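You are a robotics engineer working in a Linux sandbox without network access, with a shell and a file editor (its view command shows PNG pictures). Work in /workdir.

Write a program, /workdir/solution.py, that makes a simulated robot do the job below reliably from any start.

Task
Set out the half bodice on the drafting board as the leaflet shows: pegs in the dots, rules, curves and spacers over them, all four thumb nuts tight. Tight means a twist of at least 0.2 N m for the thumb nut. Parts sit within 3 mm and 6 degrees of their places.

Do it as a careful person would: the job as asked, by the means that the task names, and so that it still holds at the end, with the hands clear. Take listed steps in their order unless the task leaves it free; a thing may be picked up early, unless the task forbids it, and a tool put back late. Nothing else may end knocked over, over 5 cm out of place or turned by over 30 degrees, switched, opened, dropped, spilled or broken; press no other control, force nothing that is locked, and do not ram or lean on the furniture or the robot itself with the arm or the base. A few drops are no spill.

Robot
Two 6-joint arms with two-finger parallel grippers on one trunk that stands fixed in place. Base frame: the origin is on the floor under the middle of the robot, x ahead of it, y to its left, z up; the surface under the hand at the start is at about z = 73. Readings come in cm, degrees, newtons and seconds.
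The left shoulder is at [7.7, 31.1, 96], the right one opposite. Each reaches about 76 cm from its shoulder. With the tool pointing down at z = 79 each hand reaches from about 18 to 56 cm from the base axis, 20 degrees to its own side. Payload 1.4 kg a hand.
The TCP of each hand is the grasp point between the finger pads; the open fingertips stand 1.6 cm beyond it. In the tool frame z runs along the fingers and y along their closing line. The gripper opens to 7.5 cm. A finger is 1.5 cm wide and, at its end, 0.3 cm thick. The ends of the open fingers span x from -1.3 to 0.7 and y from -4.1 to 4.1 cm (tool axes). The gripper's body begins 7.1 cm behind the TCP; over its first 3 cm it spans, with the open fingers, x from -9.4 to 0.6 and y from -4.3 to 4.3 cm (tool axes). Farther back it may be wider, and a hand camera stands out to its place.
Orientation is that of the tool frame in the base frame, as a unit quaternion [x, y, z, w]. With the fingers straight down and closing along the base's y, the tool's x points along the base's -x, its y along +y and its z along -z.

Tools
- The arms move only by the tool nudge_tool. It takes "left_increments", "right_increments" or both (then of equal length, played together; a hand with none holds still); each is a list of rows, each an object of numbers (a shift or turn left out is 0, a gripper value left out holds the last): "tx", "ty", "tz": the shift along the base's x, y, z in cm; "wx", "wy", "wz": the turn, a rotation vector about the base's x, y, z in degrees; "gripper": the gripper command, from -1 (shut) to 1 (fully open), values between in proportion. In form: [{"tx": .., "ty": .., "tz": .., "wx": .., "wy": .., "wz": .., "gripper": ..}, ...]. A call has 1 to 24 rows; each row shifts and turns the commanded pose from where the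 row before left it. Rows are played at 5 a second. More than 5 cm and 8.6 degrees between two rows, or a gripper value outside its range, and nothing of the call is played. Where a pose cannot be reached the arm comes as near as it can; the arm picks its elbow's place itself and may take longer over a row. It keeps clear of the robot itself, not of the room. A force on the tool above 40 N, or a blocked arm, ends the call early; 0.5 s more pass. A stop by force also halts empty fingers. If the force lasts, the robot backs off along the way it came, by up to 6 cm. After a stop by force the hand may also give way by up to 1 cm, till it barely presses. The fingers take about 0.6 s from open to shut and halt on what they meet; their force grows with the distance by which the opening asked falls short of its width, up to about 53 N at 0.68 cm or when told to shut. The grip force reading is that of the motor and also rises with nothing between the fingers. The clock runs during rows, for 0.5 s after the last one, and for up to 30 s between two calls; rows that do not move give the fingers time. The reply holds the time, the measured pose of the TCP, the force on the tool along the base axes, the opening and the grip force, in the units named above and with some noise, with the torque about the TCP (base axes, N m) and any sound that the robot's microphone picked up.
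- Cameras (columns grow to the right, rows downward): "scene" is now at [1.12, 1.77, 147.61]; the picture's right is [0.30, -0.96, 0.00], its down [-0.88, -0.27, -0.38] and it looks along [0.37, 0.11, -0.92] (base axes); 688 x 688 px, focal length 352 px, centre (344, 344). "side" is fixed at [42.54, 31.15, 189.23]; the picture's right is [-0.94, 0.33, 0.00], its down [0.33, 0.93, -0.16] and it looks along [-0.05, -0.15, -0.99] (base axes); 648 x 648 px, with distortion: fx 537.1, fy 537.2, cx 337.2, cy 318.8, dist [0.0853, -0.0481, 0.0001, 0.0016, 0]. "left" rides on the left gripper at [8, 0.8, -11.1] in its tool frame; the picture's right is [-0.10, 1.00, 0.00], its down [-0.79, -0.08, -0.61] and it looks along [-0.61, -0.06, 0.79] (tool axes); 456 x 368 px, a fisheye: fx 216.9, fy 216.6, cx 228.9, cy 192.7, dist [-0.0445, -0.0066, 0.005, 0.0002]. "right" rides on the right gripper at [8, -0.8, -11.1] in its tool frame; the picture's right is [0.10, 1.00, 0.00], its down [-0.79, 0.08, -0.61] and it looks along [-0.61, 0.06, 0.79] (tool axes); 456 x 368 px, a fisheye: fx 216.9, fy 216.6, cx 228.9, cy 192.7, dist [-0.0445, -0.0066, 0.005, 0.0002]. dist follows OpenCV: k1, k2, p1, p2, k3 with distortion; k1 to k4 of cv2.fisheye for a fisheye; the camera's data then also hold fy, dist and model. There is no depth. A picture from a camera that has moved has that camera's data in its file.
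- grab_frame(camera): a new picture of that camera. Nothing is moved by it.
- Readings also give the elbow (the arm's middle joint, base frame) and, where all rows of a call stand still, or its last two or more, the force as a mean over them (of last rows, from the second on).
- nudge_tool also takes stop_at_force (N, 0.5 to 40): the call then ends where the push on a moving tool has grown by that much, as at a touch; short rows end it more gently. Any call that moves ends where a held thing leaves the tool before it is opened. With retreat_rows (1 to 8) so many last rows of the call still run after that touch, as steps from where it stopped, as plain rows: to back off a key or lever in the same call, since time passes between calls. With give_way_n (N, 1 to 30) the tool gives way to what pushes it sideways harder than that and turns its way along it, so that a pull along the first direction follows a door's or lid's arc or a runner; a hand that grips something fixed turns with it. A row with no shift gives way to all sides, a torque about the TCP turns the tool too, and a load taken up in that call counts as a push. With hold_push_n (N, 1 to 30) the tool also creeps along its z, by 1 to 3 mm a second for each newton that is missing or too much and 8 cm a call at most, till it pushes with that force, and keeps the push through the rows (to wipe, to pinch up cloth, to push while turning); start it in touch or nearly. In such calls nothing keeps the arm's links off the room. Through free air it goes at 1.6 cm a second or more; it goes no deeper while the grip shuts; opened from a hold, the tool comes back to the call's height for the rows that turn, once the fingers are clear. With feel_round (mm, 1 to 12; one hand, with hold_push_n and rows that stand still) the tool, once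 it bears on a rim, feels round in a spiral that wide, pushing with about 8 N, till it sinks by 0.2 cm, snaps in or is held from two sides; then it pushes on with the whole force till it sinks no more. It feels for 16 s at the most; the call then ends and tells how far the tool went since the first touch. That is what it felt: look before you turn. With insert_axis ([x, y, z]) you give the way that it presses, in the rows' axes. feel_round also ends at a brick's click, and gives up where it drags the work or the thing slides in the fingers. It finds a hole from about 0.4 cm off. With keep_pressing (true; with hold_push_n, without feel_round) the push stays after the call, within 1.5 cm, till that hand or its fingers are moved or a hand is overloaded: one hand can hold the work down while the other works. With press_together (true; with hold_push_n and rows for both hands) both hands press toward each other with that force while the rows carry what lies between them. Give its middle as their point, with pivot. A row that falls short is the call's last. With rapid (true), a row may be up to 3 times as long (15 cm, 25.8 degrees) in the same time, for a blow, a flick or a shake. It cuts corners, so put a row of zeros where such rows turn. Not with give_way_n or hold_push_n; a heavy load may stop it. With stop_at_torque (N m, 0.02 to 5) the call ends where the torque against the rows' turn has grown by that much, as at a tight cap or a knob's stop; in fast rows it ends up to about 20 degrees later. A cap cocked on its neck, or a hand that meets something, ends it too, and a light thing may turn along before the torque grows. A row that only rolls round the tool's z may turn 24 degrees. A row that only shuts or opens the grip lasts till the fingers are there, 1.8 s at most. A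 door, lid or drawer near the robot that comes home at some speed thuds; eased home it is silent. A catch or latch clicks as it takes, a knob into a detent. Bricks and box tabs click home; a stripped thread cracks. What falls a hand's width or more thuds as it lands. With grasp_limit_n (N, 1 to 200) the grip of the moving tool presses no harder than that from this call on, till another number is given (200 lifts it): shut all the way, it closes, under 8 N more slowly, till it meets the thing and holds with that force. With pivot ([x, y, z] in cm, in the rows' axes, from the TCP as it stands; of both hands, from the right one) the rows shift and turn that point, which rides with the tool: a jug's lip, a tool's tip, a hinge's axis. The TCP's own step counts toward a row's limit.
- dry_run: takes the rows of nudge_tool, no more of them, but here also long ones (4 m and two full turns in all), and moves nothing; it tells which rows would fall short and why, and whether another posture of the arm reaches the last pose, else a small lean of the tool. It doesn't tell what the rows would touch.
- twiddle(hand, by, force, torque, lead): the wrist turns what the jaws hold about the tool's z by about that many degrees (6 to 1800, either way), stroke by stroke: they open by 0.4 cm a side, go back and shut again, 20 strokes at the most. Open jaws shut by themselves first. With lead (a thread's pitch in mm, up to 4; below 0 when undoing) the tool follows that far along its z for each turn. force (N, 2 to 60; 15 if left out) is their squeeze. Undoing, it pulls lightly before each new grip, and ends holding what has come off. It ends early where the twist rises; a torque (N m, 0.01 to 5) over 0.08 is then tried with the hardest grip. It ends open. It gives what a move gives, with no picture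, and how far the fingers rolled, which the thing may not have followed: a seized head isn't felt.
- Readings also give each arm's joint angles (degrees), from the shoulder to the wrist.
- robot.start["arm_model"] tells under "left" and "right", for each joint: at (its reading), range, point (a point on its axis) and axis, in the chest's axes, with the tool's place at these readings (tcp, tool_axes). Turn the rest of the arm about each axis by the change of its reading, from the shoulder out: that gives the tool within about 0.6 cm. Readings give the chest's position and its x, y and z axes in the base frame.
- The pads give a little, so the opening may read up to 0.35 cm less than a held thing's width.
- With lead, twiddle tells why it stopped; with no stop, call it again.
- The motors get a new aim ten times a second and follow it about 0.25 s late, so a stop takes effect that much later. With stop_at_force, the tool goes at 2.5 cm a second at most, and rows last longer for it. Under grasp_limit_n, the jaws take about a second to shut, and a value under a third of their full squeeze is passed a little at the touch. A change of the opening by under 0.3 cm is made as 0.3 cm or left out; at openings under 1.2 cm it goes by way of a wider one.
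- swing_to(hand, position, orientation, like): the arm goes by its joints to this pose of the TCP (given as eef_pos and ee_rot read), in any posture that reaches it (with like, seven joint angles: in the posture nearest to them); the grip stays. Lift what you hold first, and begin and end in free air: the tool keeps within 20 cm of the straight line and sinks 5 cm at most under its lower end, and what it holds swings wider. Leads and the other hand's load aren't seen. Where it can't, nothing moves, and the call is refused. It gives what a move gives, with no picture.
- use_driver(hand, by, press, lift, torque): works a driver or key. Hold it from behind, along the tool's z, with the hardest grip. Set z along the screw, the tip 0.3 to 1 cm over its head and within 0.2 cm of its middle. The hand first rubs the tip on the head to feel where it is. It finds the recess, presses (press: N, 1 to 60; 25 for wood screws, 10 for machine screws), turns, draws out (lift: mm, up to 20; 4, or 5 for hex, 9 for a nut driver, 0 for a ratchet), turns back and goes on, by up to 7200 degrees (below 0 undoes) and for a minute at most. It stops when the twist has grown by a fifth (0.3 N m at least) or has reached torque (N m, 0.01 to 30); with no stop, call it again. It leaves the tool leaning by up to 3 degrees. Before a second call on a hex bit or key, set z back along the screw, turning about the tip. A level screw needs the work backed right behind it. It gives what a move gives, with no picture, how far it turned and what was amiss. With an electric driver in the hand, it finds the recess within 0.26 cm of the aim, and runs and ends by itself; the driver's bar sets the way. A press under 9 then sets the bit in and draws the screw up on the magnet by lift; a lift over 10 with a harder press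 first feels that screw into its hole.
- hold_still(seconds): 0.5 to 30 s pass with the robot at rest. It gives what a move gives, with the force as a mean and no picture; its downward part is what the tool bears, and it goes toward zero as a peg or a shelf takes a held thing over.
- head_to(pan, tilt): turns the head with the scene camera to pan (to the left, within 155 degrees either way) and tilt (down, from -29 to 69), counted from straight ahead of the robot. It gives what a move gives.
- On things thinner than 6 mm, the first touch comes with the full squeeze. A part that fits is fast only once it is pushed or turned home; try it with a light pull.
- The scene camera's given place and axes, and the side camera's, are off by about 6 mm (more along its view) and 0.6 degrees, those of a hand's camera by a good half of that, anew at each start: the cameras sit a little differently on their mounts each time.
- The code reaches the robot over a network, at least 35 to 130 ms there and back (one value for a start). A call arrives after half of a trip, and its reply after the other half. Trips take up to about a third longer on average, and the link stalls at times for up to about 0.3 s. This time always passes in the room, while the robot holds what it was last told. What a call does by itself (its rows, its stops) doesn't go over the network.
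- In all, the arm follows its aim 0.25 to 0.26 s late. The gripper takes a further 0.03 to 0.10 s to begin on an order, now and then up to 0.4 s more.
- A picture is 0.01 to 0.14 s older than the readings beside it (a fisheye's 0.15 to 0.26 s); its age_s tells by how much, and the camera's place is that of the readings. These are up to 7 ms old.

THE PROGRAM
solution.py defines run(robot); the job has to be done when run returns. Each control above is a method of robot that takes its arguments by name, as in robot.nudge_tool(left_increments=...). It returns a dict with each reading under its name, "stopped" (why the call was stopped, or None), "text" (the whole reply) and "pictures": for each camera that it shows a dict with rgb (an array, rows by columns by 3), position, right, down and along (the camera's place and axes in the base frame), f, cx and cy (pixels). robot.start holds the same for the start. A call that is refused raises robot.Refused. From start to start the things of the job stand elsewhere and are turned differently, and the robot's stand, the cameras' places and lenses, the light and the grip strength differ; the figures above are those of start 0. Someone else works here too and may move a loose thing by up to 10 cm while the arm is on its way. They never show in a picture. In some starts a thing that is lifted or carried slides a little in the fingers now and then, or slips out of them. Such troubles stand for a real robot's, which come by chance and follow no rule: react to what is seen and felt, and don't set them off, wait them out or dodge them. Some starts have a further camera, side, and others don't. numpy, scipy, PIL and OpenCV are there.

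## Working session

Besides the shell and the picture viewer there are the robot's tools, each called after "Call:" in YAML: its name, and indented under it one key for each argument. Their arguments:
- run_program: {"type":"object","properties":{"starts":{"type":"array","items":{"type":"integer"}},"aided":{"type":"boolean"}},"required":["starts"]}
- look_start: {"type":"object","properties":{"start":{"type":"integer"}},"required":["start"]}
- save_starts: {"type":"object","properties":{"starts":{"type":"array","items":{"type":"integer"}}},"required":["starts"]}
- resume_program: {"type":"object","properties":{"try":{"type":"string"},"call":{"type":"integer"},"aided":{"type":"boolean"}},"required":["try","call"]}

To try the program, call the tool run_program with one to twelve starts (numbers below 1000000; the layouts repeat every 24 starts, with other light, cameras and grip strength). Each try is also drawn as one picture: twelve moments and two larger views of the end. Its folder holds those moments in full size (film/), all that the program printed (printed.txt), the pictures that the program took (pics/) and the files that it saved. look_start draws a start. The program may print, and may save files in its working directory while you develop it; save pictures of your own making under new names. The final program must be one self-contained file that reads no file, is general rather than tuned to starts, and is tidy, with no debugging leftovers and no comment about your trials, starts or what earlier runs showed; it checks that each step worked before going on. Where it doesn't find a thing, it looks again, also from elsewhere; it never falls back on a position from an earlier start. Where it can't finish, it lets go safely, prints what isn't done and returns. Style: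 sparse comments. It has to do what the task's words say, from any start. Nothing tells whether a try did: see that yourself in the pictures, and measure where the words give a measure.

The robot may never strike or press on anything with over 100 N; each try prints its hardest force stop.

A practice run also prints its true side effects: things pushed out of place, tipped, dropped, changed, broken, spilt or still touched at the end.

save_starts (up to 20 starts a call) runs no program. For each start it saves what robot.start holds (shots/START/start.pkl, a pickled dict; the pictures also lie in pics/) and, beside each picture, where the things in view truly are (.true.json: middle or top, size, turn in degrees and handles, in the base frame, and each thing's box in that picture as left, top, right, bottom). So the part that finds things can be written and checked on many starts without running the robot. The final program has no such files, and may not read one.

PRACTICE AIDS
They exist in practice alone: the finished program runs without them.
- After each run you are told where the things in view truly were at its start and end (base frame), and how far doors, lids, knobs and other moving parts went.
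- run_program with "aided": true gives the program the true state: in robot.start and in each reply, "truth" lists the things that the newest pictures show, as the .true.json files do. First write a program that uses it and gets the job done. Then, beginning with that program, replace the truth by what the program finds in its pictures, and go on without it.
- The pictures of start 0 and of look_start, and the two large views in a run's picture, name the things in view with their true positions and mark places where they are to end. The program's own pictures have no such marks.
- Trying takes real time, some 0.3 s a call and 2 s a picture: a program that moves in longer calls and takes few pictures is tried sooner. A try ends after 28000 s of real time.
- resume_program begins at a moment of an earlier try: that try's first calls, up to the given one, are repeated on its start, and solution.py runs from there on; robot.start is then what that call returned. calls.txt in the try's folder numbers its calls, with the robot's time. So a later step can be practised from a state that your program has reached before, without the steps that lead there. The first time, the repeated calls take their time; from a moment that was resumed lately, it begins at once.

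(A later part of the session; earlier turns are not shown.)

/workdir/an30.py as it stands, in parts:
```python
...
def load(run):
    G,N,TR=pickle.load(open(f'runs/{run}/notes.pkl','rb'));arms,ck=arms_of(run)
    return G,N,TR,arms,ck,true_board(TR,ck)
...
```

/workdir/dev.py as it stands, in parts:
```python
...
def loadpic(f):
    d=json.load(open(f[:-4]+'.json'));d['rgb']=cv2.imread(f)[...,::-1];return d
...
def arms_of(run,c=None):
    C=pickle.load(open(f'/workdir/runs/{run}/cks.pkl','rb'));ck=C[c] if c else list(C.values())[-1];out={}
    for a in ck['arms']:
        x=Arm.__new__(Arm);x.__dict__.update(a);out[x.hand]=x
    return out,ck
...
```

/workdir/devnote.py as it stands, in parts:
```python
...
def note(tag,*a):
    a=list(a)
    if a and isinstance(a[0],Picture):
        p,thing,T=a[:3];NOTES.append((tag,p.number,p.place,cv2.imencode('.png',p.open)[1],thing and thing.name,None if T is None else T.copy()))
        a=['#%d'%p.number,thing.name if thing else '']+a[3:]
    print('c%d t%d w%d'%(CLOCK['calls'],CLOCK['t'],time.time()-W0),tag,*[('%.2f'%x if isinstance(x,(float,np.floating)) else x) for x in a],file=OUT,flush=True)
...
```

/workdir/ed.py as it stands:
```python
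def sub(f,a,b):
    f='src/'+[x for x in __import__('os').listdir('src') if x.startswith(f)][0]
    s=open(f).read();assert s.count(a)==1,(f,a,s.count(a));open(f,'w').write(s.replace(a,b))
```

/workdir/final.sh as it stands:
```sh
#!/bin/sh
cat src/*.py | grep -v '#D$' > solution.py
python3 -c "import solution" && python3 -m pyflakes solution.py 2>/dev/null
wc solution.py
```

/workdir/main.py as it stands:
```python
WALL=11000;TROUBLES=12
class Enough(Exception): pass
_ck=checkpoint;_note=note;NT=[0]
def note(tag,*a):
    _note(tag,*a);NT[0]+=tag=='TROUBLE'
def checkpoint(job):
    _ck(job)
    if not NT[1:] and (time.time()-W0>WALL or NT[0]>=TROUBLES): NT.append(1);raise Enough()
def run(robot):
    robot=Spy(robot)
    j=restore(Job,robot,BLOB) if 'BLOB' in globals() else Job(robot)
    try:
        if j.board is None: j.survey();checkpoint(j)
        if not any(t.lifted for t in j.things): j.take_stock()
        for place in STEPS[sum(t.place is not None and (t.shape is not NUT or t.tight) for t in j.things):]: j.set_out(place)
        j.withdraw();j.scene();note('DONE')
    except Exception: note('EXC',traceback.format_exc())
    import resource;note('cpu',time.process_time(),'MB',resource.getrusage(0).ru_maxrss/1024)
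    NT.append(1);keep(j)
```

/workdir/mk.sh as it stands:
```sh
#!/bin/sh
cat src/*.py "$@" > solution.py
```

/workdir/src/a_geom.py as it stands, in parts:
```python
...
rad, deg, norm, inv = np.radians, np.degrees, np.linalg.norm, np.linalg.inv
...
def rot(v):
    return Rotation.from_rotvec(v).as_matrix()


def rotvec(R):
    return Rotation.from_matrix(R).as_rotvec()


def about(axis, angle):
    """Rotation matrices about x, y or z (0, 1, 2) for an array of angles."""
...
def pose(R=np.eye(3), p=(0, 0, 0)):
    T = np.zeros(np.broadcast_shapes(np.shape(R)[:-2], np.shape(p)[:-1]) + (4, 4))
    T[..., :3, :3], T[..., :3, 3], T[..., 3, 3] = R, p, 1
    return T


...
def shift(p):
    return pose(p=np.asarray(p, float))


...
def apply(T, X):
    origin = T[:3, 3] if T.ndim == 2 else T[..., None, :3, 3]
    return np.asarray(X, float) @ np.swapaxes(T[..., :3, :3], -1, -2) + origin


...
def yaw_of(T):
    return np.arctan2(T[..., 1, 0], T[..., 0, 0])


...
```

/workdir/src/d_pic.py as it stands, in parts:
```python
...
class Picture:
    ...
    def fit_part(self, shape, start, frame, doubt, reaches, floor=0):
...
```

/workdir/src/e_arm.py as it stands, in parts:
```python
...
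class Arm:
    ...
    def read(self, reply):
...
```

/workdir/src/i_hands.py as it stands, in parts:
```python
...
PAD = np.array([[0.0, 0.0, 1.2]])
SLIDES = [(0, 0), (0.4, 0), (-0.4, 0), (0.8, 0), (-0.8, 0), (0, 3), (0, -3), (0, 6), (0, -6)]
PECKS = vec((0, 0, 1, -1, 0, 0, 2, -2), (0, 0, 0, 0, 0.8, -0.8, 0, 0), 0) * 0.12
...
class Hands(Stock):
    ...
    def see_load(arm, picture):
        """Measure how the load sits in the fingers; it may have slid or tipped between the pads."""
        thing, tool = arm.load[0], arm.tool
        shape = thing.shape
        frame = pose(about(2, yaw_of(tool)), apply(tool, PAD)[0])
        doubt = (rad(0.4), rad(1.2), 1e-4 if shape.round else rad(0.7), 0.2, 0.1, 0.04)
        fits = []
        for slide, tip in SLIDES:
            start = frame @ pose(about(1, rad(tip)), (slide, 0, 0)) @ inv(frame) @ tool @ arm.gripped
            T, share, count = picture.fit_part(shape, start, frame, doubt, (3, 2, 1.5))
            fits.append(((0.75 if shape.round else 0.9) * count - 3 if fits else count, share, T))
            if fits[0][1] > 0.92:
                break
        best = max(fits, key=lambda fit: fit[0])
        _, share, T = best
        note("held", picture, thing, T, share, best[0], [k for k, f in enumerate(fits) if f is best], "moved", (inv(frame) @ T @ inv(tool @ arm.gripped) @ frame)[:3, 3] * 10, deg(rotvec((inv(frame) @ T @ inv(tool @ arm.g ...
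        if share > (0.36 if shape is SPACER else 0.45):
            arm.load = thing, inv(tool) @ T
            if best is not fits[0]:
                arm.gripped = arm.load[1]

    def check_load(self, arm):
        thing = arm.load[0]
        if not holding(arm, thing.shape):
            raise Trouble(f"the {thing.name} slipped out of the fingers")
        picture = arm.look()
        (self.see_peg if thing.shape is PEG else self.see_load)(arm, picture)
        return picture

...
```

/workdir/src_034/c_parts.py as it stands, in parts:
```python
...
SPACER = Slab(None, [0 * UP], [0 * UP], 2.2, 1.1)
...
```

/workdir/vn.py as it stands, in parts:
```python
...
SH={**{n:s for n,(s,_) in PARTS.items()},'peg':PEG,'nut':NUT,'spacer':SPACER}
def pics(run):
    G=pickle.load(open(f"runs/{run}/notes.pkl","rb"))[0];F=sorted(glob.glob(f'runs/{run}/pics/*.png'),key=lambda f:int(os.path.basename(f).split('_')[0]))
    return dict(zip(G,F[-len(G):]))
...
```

```bash
cd /workdir && cat > an51.py <<'E'
from vn import *
import re
def case(run,num):
    N=pickle.load(open(f'runs/{run}/notes.pkl','rb'))[1];P=pics(run);arms,ck=arms_of(run)
    tag,m,place,op,name,T=[n for n in N if n[1]==num and n[0]=='held'][0]
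    p=Picture(loadpic(P[num]));p.place=place;p.open=cv2.imdecode(op,0)
    a=arms['left' if 'left' in P[num] else 'right'];tool=place@inv(a.mount)
    line=[l for l in open(f'runs/{run}/notes.txt') if f'held #{num} ' in l][0]
    mv,rv=[np.array(x.split(),float) for x in re.findall(r'\[([-\d. ]+)\]',line.split('moved')[1])]
    frame=pose(about(2,yaw_of(tool)),apply(tool,PAD)[0])
    base=inv(frame@pose(rot(rad(rv)),mv/10)@inv(frame))@T
    shape=SH[name];doubt=(rad(0.4),rad(1.2),1e-4 if shape.round else rad(0.7),0.2,0.1,0.04)
    f=lambda s:p.fit_part(shape,s,frame,doubt,(3,2,1.5))
    def mvd(X): return (inv(frame)@X@inv(base)@frame)[:3,3]*10
    a=f(base);way=frame[:3,0]*(frame[:3,0]@(T-base)[:3,3]);b=f(shift(-way)@T);c=f(T)
    print(run,num,name,'base',mvd(a[0]),'%.2f'%a[1],a[2],'| undone',mvd(b[0]),'%.2f'%b[1],b[2],'| slid',mvd(c[0]),'%.2f'%c[1],c[2])
for r,n in [('033_start30',528),('033_start30',824),('033_start38',849),('033_start40',555),('033_start45',476),('034_start51',459),('034_start52',359),('034_start52',676),('034_start53',421),('034_start60',632),('031_start2',1285),('031_start2',1600)]: case(r,n)
E
python3 an51.py
```

```text
033_start30 528 blue base [-0.78 -0.18 -0.29] 0.93 87 | undone [ 1.03 -0.11 -0.76] 0.99 95 | slid [ 1.04 -0.11 -0.75] 0.99 95
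033_start30 824 purple base [-0.93 -0.03  0.24] 0.54 38 | undone [-0.41 -0.07 -0.  ] 0.60 43 | slid [-3.47 -0.21 -0.53] 0.77 54
033_start38 849 purple base [-0.37 -0.32 -0.04] 0.27 26 | undone [ 0.09 -0.34 -0.06] 0.20 19 | slid [-3.95  0.08 -0.05] 0.60 56
033_start40 555 spacer base [-2.36 -0.07  0.2 ] 0.29 12 | undone [-2.02 -0.13  0.02] 0.19 8 | slid [ 3.57  0.01 -0.28] 0.82 37
033_start45 476 spacer base [ 1.47  0.32 -0.01] 0.33 13 | undone [ 1.41  0.21 -0.05] 0.28 11 | slid [ 3.01 -0.1  -0.09] 0.59 23
034_start51 459 spacer base [ 0. -0. -0.] 0.00 0 | undone [-0.02  0.03 -0.18] 0.00 0 | slid [-2.57  0.07 -0.29] 0.75 30
034_start52 359 blue base [-1.4  -0.   -0.23] 0.90 94 | undone [ 1.64  0.13 -0.9 ] 0.93 112 | slid [ 6.68  0.11 -0.99] 0.89 111
034_start52 676 blue base [0.57 0.24 0.2 ] 0.61 90 | undone [0.5  0.05 0.95] 0.69 97 | slid [-8.24  0.13  0.95] 0.77 111
034_start53 421 blue base [ 0.3  -0.17 -0.34] 0.81 68 | undone [ 1.72 -0.22 -0.68] 0.94 82 | slid [ 1.83 -0.21 -0.68] 0.95 83
034_start60 632 purple base [-0.93 -0.51 -0.09] 0.24 23 | undone [-0.27 -0.39 -0.14] 0.26 25 | slid [-4.43  0.17 -0.11] 0.61 57
031_start2 1285 orange base [ 0.93 -0.2  -0.34] 0.85 75 | undone [ 0.87 -0.2  -0.46] 0.88 77 | slid [-3.49 -0.19 -0.45] 0.98 86
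031_start2 1600 yellow base [ 0.22 -0.34 -0.25] 0.80 69 | undone [ 0.19 -0.35 -0.19] 0.82 72 | slid [-8.88 -0.37 -0.17] 0.89 83
```

```bash
cd /workdir && python3 - <<'E'
from ed import sub
sub('i','''SLIDES = [(0, 0), (0.4, 0),''','''SLIDES = [(0.4, 0),''')
s=open('src/i_hands.py').read()
a=s.index("        fits = []\n");b=s.index("    def check_load")
s=s[:a]+'''
        def fit(start):
            return picture.fit_part(shape, start, frame, doubt, (3, 2, 1.5))

        expected, moved = tool @ arm.gripped, False
        T, share, count = fit(expected)
        if share <= 0.92:
            starts = [frame @ pose(about(1, rad(tip)), (slide, 0, 0)) @ inv(frame) @ expected for slide, tip in SLIDES]
            rival = max(map(fit, starts), key=lambda result: result[2])
            moved = (0.75 if shape.round else 0.9) * rival[2] - 3 > count
            if moved:
                unslid = fit(shift(frame[:3, 0] * (frame[:3, 0] @ (expected - rival[0])[:3, 3])) @ rival[0])
                T, share, count = rival if rival[2] > unslid[2] + 4 else unslid
        note("held", picture, thing, T, share, count, [int(moved)], "moved", (inv(frame) @ T @ inv(expected) @ frame)[:3, 3] * 10, deg(rotvec((inv(frame) @ T @ inv(expected) @ frame)[:3, :3])))  #D
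        if share > (0.36 if shape is SPACER else 0.45):
            arm.load = thing, inv(tool) @ T
            if moved:
                arm.gripped = arm.load[1]

'''+s[b:]
open('src/i_hands.py','w').write(s)
E
sed -n '/def see_load/,/def check_load/p' src/i_hands.py; ./final.sh; cat src/e_arm.py
```

```text
    def see_load(arm, picture):
        """Measure how the load sits in the fingers; it may have slid or tipped between the pads."""
        thing, tool = arm.load[0], arm.tool
        shape = thing.shape
        frame = pose(about(2, yaw_of(tool)), apply(tool, PAD)[0])
        doubt = (rad(0.4), rad(1.2), 1e-4 if shape.round else rad(0.7), 0.2, 0.1, 0.04)

        def fit(start):
            return picture.fit_part(shape, start, frame, doubt, (3, 2, 1.5))

        expected, moved = tool @ arm.gripped, False
        T, share, count = fit(expected)
        if share <= 0.92:
            starts = [frame @ pose(about(1, rad(tip)), (slide, 0, 0)) @ inv(frame) @ expected for slide, tip in SLIDES]
            rival = max(map(fit, starts), key=lambda result: result[2])
            moved = (0.75 if shape.round else 0.9) * rival[2] - 3 > count
            if moved:
                unslid = fit(shift(frame[:3, 0] * (frame[:3, 0] @ (expected - rival[0])[:3, 3])) @ rival[0])
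                T, share, count = rival if rival[2] > unslid[2] + 4 else unslid
        note("held", picture, thing, T, share, count, [int(moved)], "moved", (inv(frame) @ T @ inv(expected) @ frame)[:3, 3] * 10, deg(rotvec((inv(frame) @ T @ inv(expected) @ frame)[:3, :3])))  #D
        if share > (0.36 if shape is SPACER else 0.45):
            arm.load = thing, inv(tool) @ T
            if moved:
                arm.gripped = arm.load[1]

    def check_load(self, arm):
 1917 11906 92661 solution.py
# ---------------------------------------------------------------- moving

# What the readings miss: joint offsets, sag under gravity, the foot's lean and place, the camera's mount.
USUAL_ERRORS = np.r_[np.zeros(6), 0.006, 0.018, 0.14, np.zeros(11)]
DOWN = np.eye(6)[1]
ERROR_SPREAD = np.r_[rad([0.8, 1, 1.2, 3, 1.5, 3]), 0.004, 0.012, 0.07, rad([0.4, 0.7]), 1.5, 1, 0.7, rad([0.35] * 3), 0.3, 0.3, 0.6]


class Arm:
    """One arm: its readings, a calibrated model of where it truly is, and aims that take up its joints' friction."""

    def __init__(self, robot, hand):
        self.robot, self.hand = robot, hand
        start = robot.start
        self.side = 1 if hand == "left" else -1
        self.foot = np.array(start["arm_model"][hand]["point"][0]) * (1, 1, 0) + start["chest position"]
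        self.q = np.zeros(6)
        self.read(start)
        self.aim = self.reading
        self.given_mount = inv(self.reading) @ Picture(start["pictures"][hand]).place
        self.set_errors(USUAL_ERRORS)
        self.bias, self.wrist_lag = np.zeros(6), FRICTION.copy()
        self.parked = self.astray = False
        self.load = self.gripped = self.origin = None

    def read(self, reply):
        h, s = self.hand, -self.side
        self.reply = reply
        self.opening = reply[h + "_gripper_width"]
        self.reading = pose(Rotation.from_quat(reply[h + "_ee_rot"]).as_matrix(), reply[h + "_eef_pos"])
        q = rad((np.array(reply[h + "_joint angles"])[[0, 1, 3, 4, 5, 6]] - (0, 0, 0, 0, 90, 0)) * (s, 1, 1, 1, s, s))
        J = jacobian(q, np.zeros((1, 3)))[0]
        miss = self.reading[:3, 3] - self.foot - chain(q)[2][:3, 3]
        q += J.T @ np.linalg.solve(J @ J.T + 100 * np.eye(3), miss)
        self.q = np.clip(self.q, q - BACKLASH, q + BACKLASH)

    def set_errors(self, x):
        self.errors = x
        self.stand = pose(rot([x[9], x[10], 0]), self.foot + x[11:14])
        self.mount = self.given_mount @ pose(rot(x[14:17]), x[17:20])

    def sag(self, q):
        axes, places, T = chain(q)
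        shoulder, elbow, wrist = (places[..., j, :] for j in (1, 2, 3))
        masses = [(shoulder + elbow) / 2, elbow, wrist, T[..., :3, 3] - 11 * T[..., :3, 2] - 4 * T[..., :3, 0]]
        out = self.errors[:6] + 0 * q
        for j, weights in ((1, (1.0, 0.8, 1.1, 0.9)), (2, (0, 0, 1.1, 0.9)), (3, (0, 0, 0, 0.9))):
            lever = sum(w * (m - places[..., j, :]) for w, m in zip(weights, masses))
            out[..., j] += self.errors[5 + j] * np.sum(np.cross(UP, lever) * axes[..., j, :], -1) / 100
        return out

    def true(self, q):
        return self.stand @ chain(q + self.sag(q))[2]

    def solve(self, T, rounds=3):
        q = exact = unchain(inv(self.stand) @ T)
        for _ in range(rounds):
            q = exact - self.sag(q)
        return q

    @property
    def tool(self):
        return self.true(self.q)

    def calibrate(self, views, board, board_doubt):
        """Fit the errors to views of the board and of the fingertips, some of them in touch with the board.

        Gives the board's pose and how many views agree.
        """
        Q, seen = np.array([v.q for v in views]), np.array([v.board for v in views])
        tips = [(fingertip(v.opening, side), uv) for v in views for side, uv in v.tips if uv is not None]
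        usual = np.r_[USUAL_ERRORS, board[:2, 3], yaw_of(board)]
        spread = np.r_[ERROR_SPREAD, board_doubt, board_doubt, board_doubt / 80]

        def misses(x):
            self.set_errors(x[:-3])
            D = inv(self.true(Q) @ self.mount) @ flat(x[-3], x[-2], TOP, x[-1]) @ inv(seen)
            at_tips = [(views[0].project(apply(inv(self.mount), X)) - uv) / 0.5 for X, uv in tips]
            touches = [lowest_corner(inv(self.mount @ v.board), v.opening) / 0.04 for v in views if v.touching]
            return np.concatenate([D[:, :3, 3].ravel() / 0.05, deg(rotvec(D[:, :3, :3])).ravel() / 0.1, *at_tips, touches])

        def costs(z):
            m = misses(usual + z * spread)
            drift = (self.true(Q) - chain(Q)[2])[:, :3, 3].mean(0) - self.foot
            return np.r_[np.sign(m) * 2 * np.sqrt(np.log1p(m * m / 4)), z, drift / 0.5]

        x = usual + spread * least_squares(costs, (np.r_[self.errors, usual[-3:]] - usual) / spread).x
        agree = norm(misses(x)[:3 * len(views)].reshape(-1, 3), axis=1) < 4
        return flat(x[-3], x[-2], TOP, x[-1]), agree.sum()

    def send(self, aims, opening=None, regrip=None, **options):
        """Play joint aims; with regrip the jaws open that wide for them and shut again. False if the robot stopped on the way."""
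        if self.astray:
            self.find_aim()
        rows, stride = [], 3 if options.get("rapid") else 1
        for A in shift(self.foot) @ chain(np.asarray(aims))[2]:
            step = np.r_[A[:3, 3] - self.aim[:3, 3], deg(rotvec(A[:3, :3] @ self.aim[:3, :3].T))]
            n = int(max(norm(step[:3]) / 4.9, norm(step[3:]) / 8.5) / stride) + 1
            step = np.round(step / n, 2)
            rows += [dict(zip(("tx", "ty", "tz", "wx", "wy", "wz"), map(float, step))) for _ in range(n)]
            self.aim = pose(rot(n * rad(step[3:])) @ self.aim[:3, :3], self.aim[:3, 3] + n * step[:3])
        if opening is not None:
            rows[0]["gripper"] = float(np.clip(opening / 3.75 - 1, -1, 1))
        if regrip is not None:
            rows = [{"gripper": regrip / 3.75 - 1}, *rows, {"gripper": -1.0}]
        for k in range(0, len(rows), 24):
            reply = self.robot.nudge_tool(**{self.hand + "_increments": rows[k:k + 24]}, **options)
            cut_short = bool(reply["stopped"]) or "out of reach" in reply["text"]
            if cut_short:
                note("SHORT", k, len(rows), [l for l in reply["text"].split("\n") if not l.startswith(("left_", "right_", "chest", "head", "time"))], deg(self.q).round())  #D
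                break
        self.read(reply)
        if cut_short:
            self.aim, self.astray = self.reading, "torque" not in (reply["stopped"] or "")
        return not cut_short

    def find_aim(self):
        """After a call was cut short the commanded pose is only roughly known: set it anew."""
        goal = shift(self.foot) @ chain(self.q + self.bias)[2]
        try:
            self.robot.swing_to(hand=self.hand, position=goal[:3, 3].tolist(),
                                orientation=Rotation.from_matrix(goal[:3, :3]).as_quat().tolist())
            self.aim, self.astray = goal, False
        except self.robot.Refused:
            note("NO SWING")  #D
            self.aim = self.reading

    def follow(self, path, rest=2, free=True, **options):
        """Play joint targets, each aim leading its joint by the friction in the direction it travels."""
        at, run, aims = self.q, np.zeros(6), []
        for q in path:
            step = np.where(np.abs(q - at) > rad(0.06), q - at, 0)
            at, run = at + step, np.where(step * run < 0, 0, run) + step
            aims.append(q + self.bias + np.sign(run) * FRICTION)
            self.q = np.clip(self.q, q - rad(0.7), q + rad(0.7))
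        done = self.send(aims + aims[-1:] * rest, **options)
        if done and rest and free:
            self.bias += 0.5 * (np.abs(run) > rad(1.2)) * np.clip(path[-1] - self.q, -rad(0.8), rad(0.8))
            self.bias = self.bias.clip(-rad(2), rad(2))
        return done

    def line(self, T, speed=2.0, **options):
        A = self.tool
        span = max(norm(T[:3, 3] - A[:3, 3]), deg(norm(rotvec(T[:3, :3] @ A[:3, :3].T))) / 3) / speed
        return self.follow(self.solve(between(A, T, eased(int(1.5 * span) + 2))), **options)

    def hold(self, rows=2, **options):
        """Stand still with the aims in the middle of the friction."""
        return self.send([self.q + self.bias] * rows, **options)

    def raised(self, T, gap, points):
        """The pose from which the shoulder alone lowers points of the tool's frame by gap, so that the tool comes to T."""
        q = self.solve(T)
        return self.true(q + DOWN * gap / jacobian(q, points)[:, 2, 1].mean())

    def arc_misses(self, q, points, targets):
        """By how much points of the tool's frame would pass their targets if the shoulder alone lowered them."""
        for _ in range(2):
            way = jacobian(q, points)[:, :, 1]
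            off = apply(self.true(q), points) - targets
            turn = -off[:, 2:] / way[:, 2:]
            q = q + DOWN * turn.mean()
        return (off + way * turn)[:, :2]

    def wrist_step(self, points, targets):
        """The wrist's turns that mend those misses, how far each moves the points, and how far all together do."""
        miss = self.arc_misses(self.q, points, targets).ravel()
        J = np.stack([self.arc_misses(self.q + 1e-3 * e, points, targets).ravel() - miss for e in np.eye(6)[3:]], 1) * 1e3
        step = -np.linalg.solve(J.T @ J + np.diag([1, 1, 1 if len(points) > 1 else 1e4]), J.T @ miss)
        return step, norm((J * step).reshape(-1, 2, 3), axis=1).max(0), norm((J @ step).reshape(-1, 2), axis=1).max()

    def trim(self, points, targets, within):
        """Mend the misses by the wrist. A joint sticks under a small step, so it backs off and lands anew till it is right."""
        for _ in range(12):
            step, effects, miss = self.wrist_step(points, targets)
            if miss < within or np.abs(step).max() > rad(2):
                break
            moving = np.r_[0, 0, 0, effects >= min(0.65 * within, effects.max())]
            goal = self.q + moving * np.r_[0, 0, 0, step]
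            back, home = goal + self.bias - moving * (FRICTION + rad(2.2)), goal + self.bias + moving * self.wrist_lag
            self.q = self.q - moving * rad(3)
            self.send([back, back, home, home, home])
            self.wrist_lag += 0.3 * moving * np.clip(goal - self.q, -rad(0.5), rad(0.5))

    def dip(self, point, z, force=4.0):
        """Lower a point of the tool's frame to height z by the shoulder alone, pressing lightly. Gives its height."""
        lever = -jacobian(self.q, [point])[0, 2, 1]
        spare = force * lever / STIFFNESS[1]
        height = apply(self.tool, point)[2]
        for _ in range(6):
            turn = max(min((height - z) / lever, spare + 0.4 / lever), spare)
            self.follow(self.q + np.outer((0.4, 0.7, 1), DOWN * turn), rest=1, free=False)
            before, height = height, apply(self.tool, point)[2]
            if height < z + 0.15 or height > before - 0.07:
                break
        return height

    def touch(self, z):
        """Set the fingertips down lightly on a surface at about height z. Gives how far over z they stop."""
        corners = finger_points(self.opening, FINGER[:1])
        corner = corners[apply(self.tool, corners)[:, 2].argmin()]
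        return self.dip(corner, z - 0.8, force=2.5) - z

    def rock(self, point, sideways, down=3.0):
        """Press a point of the tool's frame down, and push it to and fro with the wrist in four directions."""
        J = jacobian(self.q, [point])[0]
        ways = apply(flat(0, 0, 0, yaw_of(self.tool)), [(1, 0, 0), (0, 1, 0), (0.7, 0.7, 0), (-0.7, 0.7, 0)])
        forces = sideways * np.array([0.6, 1, 0.3, -0.3, -1, -0.6])[:, None] * ways[:, None]
        aims = []
        for force in forces.reshape(-1, 3):
            leads = np.outer(np.linspace(1, 0, 9), force * (1, 1, 0)) @ J - down * J[2]
            options = self.q + self.bias + leads / STIFFNESS + np.sign(leads) * FRICTION * (0, 1, 0, 1, 1, 1)
            room = off_plate(apply(shift(self.foot) @ chain(options)[2], BODY))
            aims.append(options[np.argmax(room >= min(0.7, room[-1]))])
        self.send(aims)

    def look(self):
        picture = Picture(self.robot.grab_frame(camera=self.hand)["pictures"][self.hand])
        tool = self.tool
        picture.q, picture.opening, picture.place = self.q, self.opening, tool @ self.mount
        for side in (-1, 1):
            for k in (0, 4, 6):
                picture.hide_hull(apply(tool, finger_points(self.opening, FINGER[k:k + (5 if k == 0 else 3)], [side])), 2)
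        picture.hide_hull(apply(tool, np.vstack([HOUSING * (1, 1.3, 1), grid((-8, 0), (-4, 4), (-20,))])))
        return picture
```

```bash
cd /workdir && rm -rf src_036 && cp -r src src_036 && ./mk.sh devnote.py main.py && python3 -m py_compile solution.py
```

```text
(no output)
```

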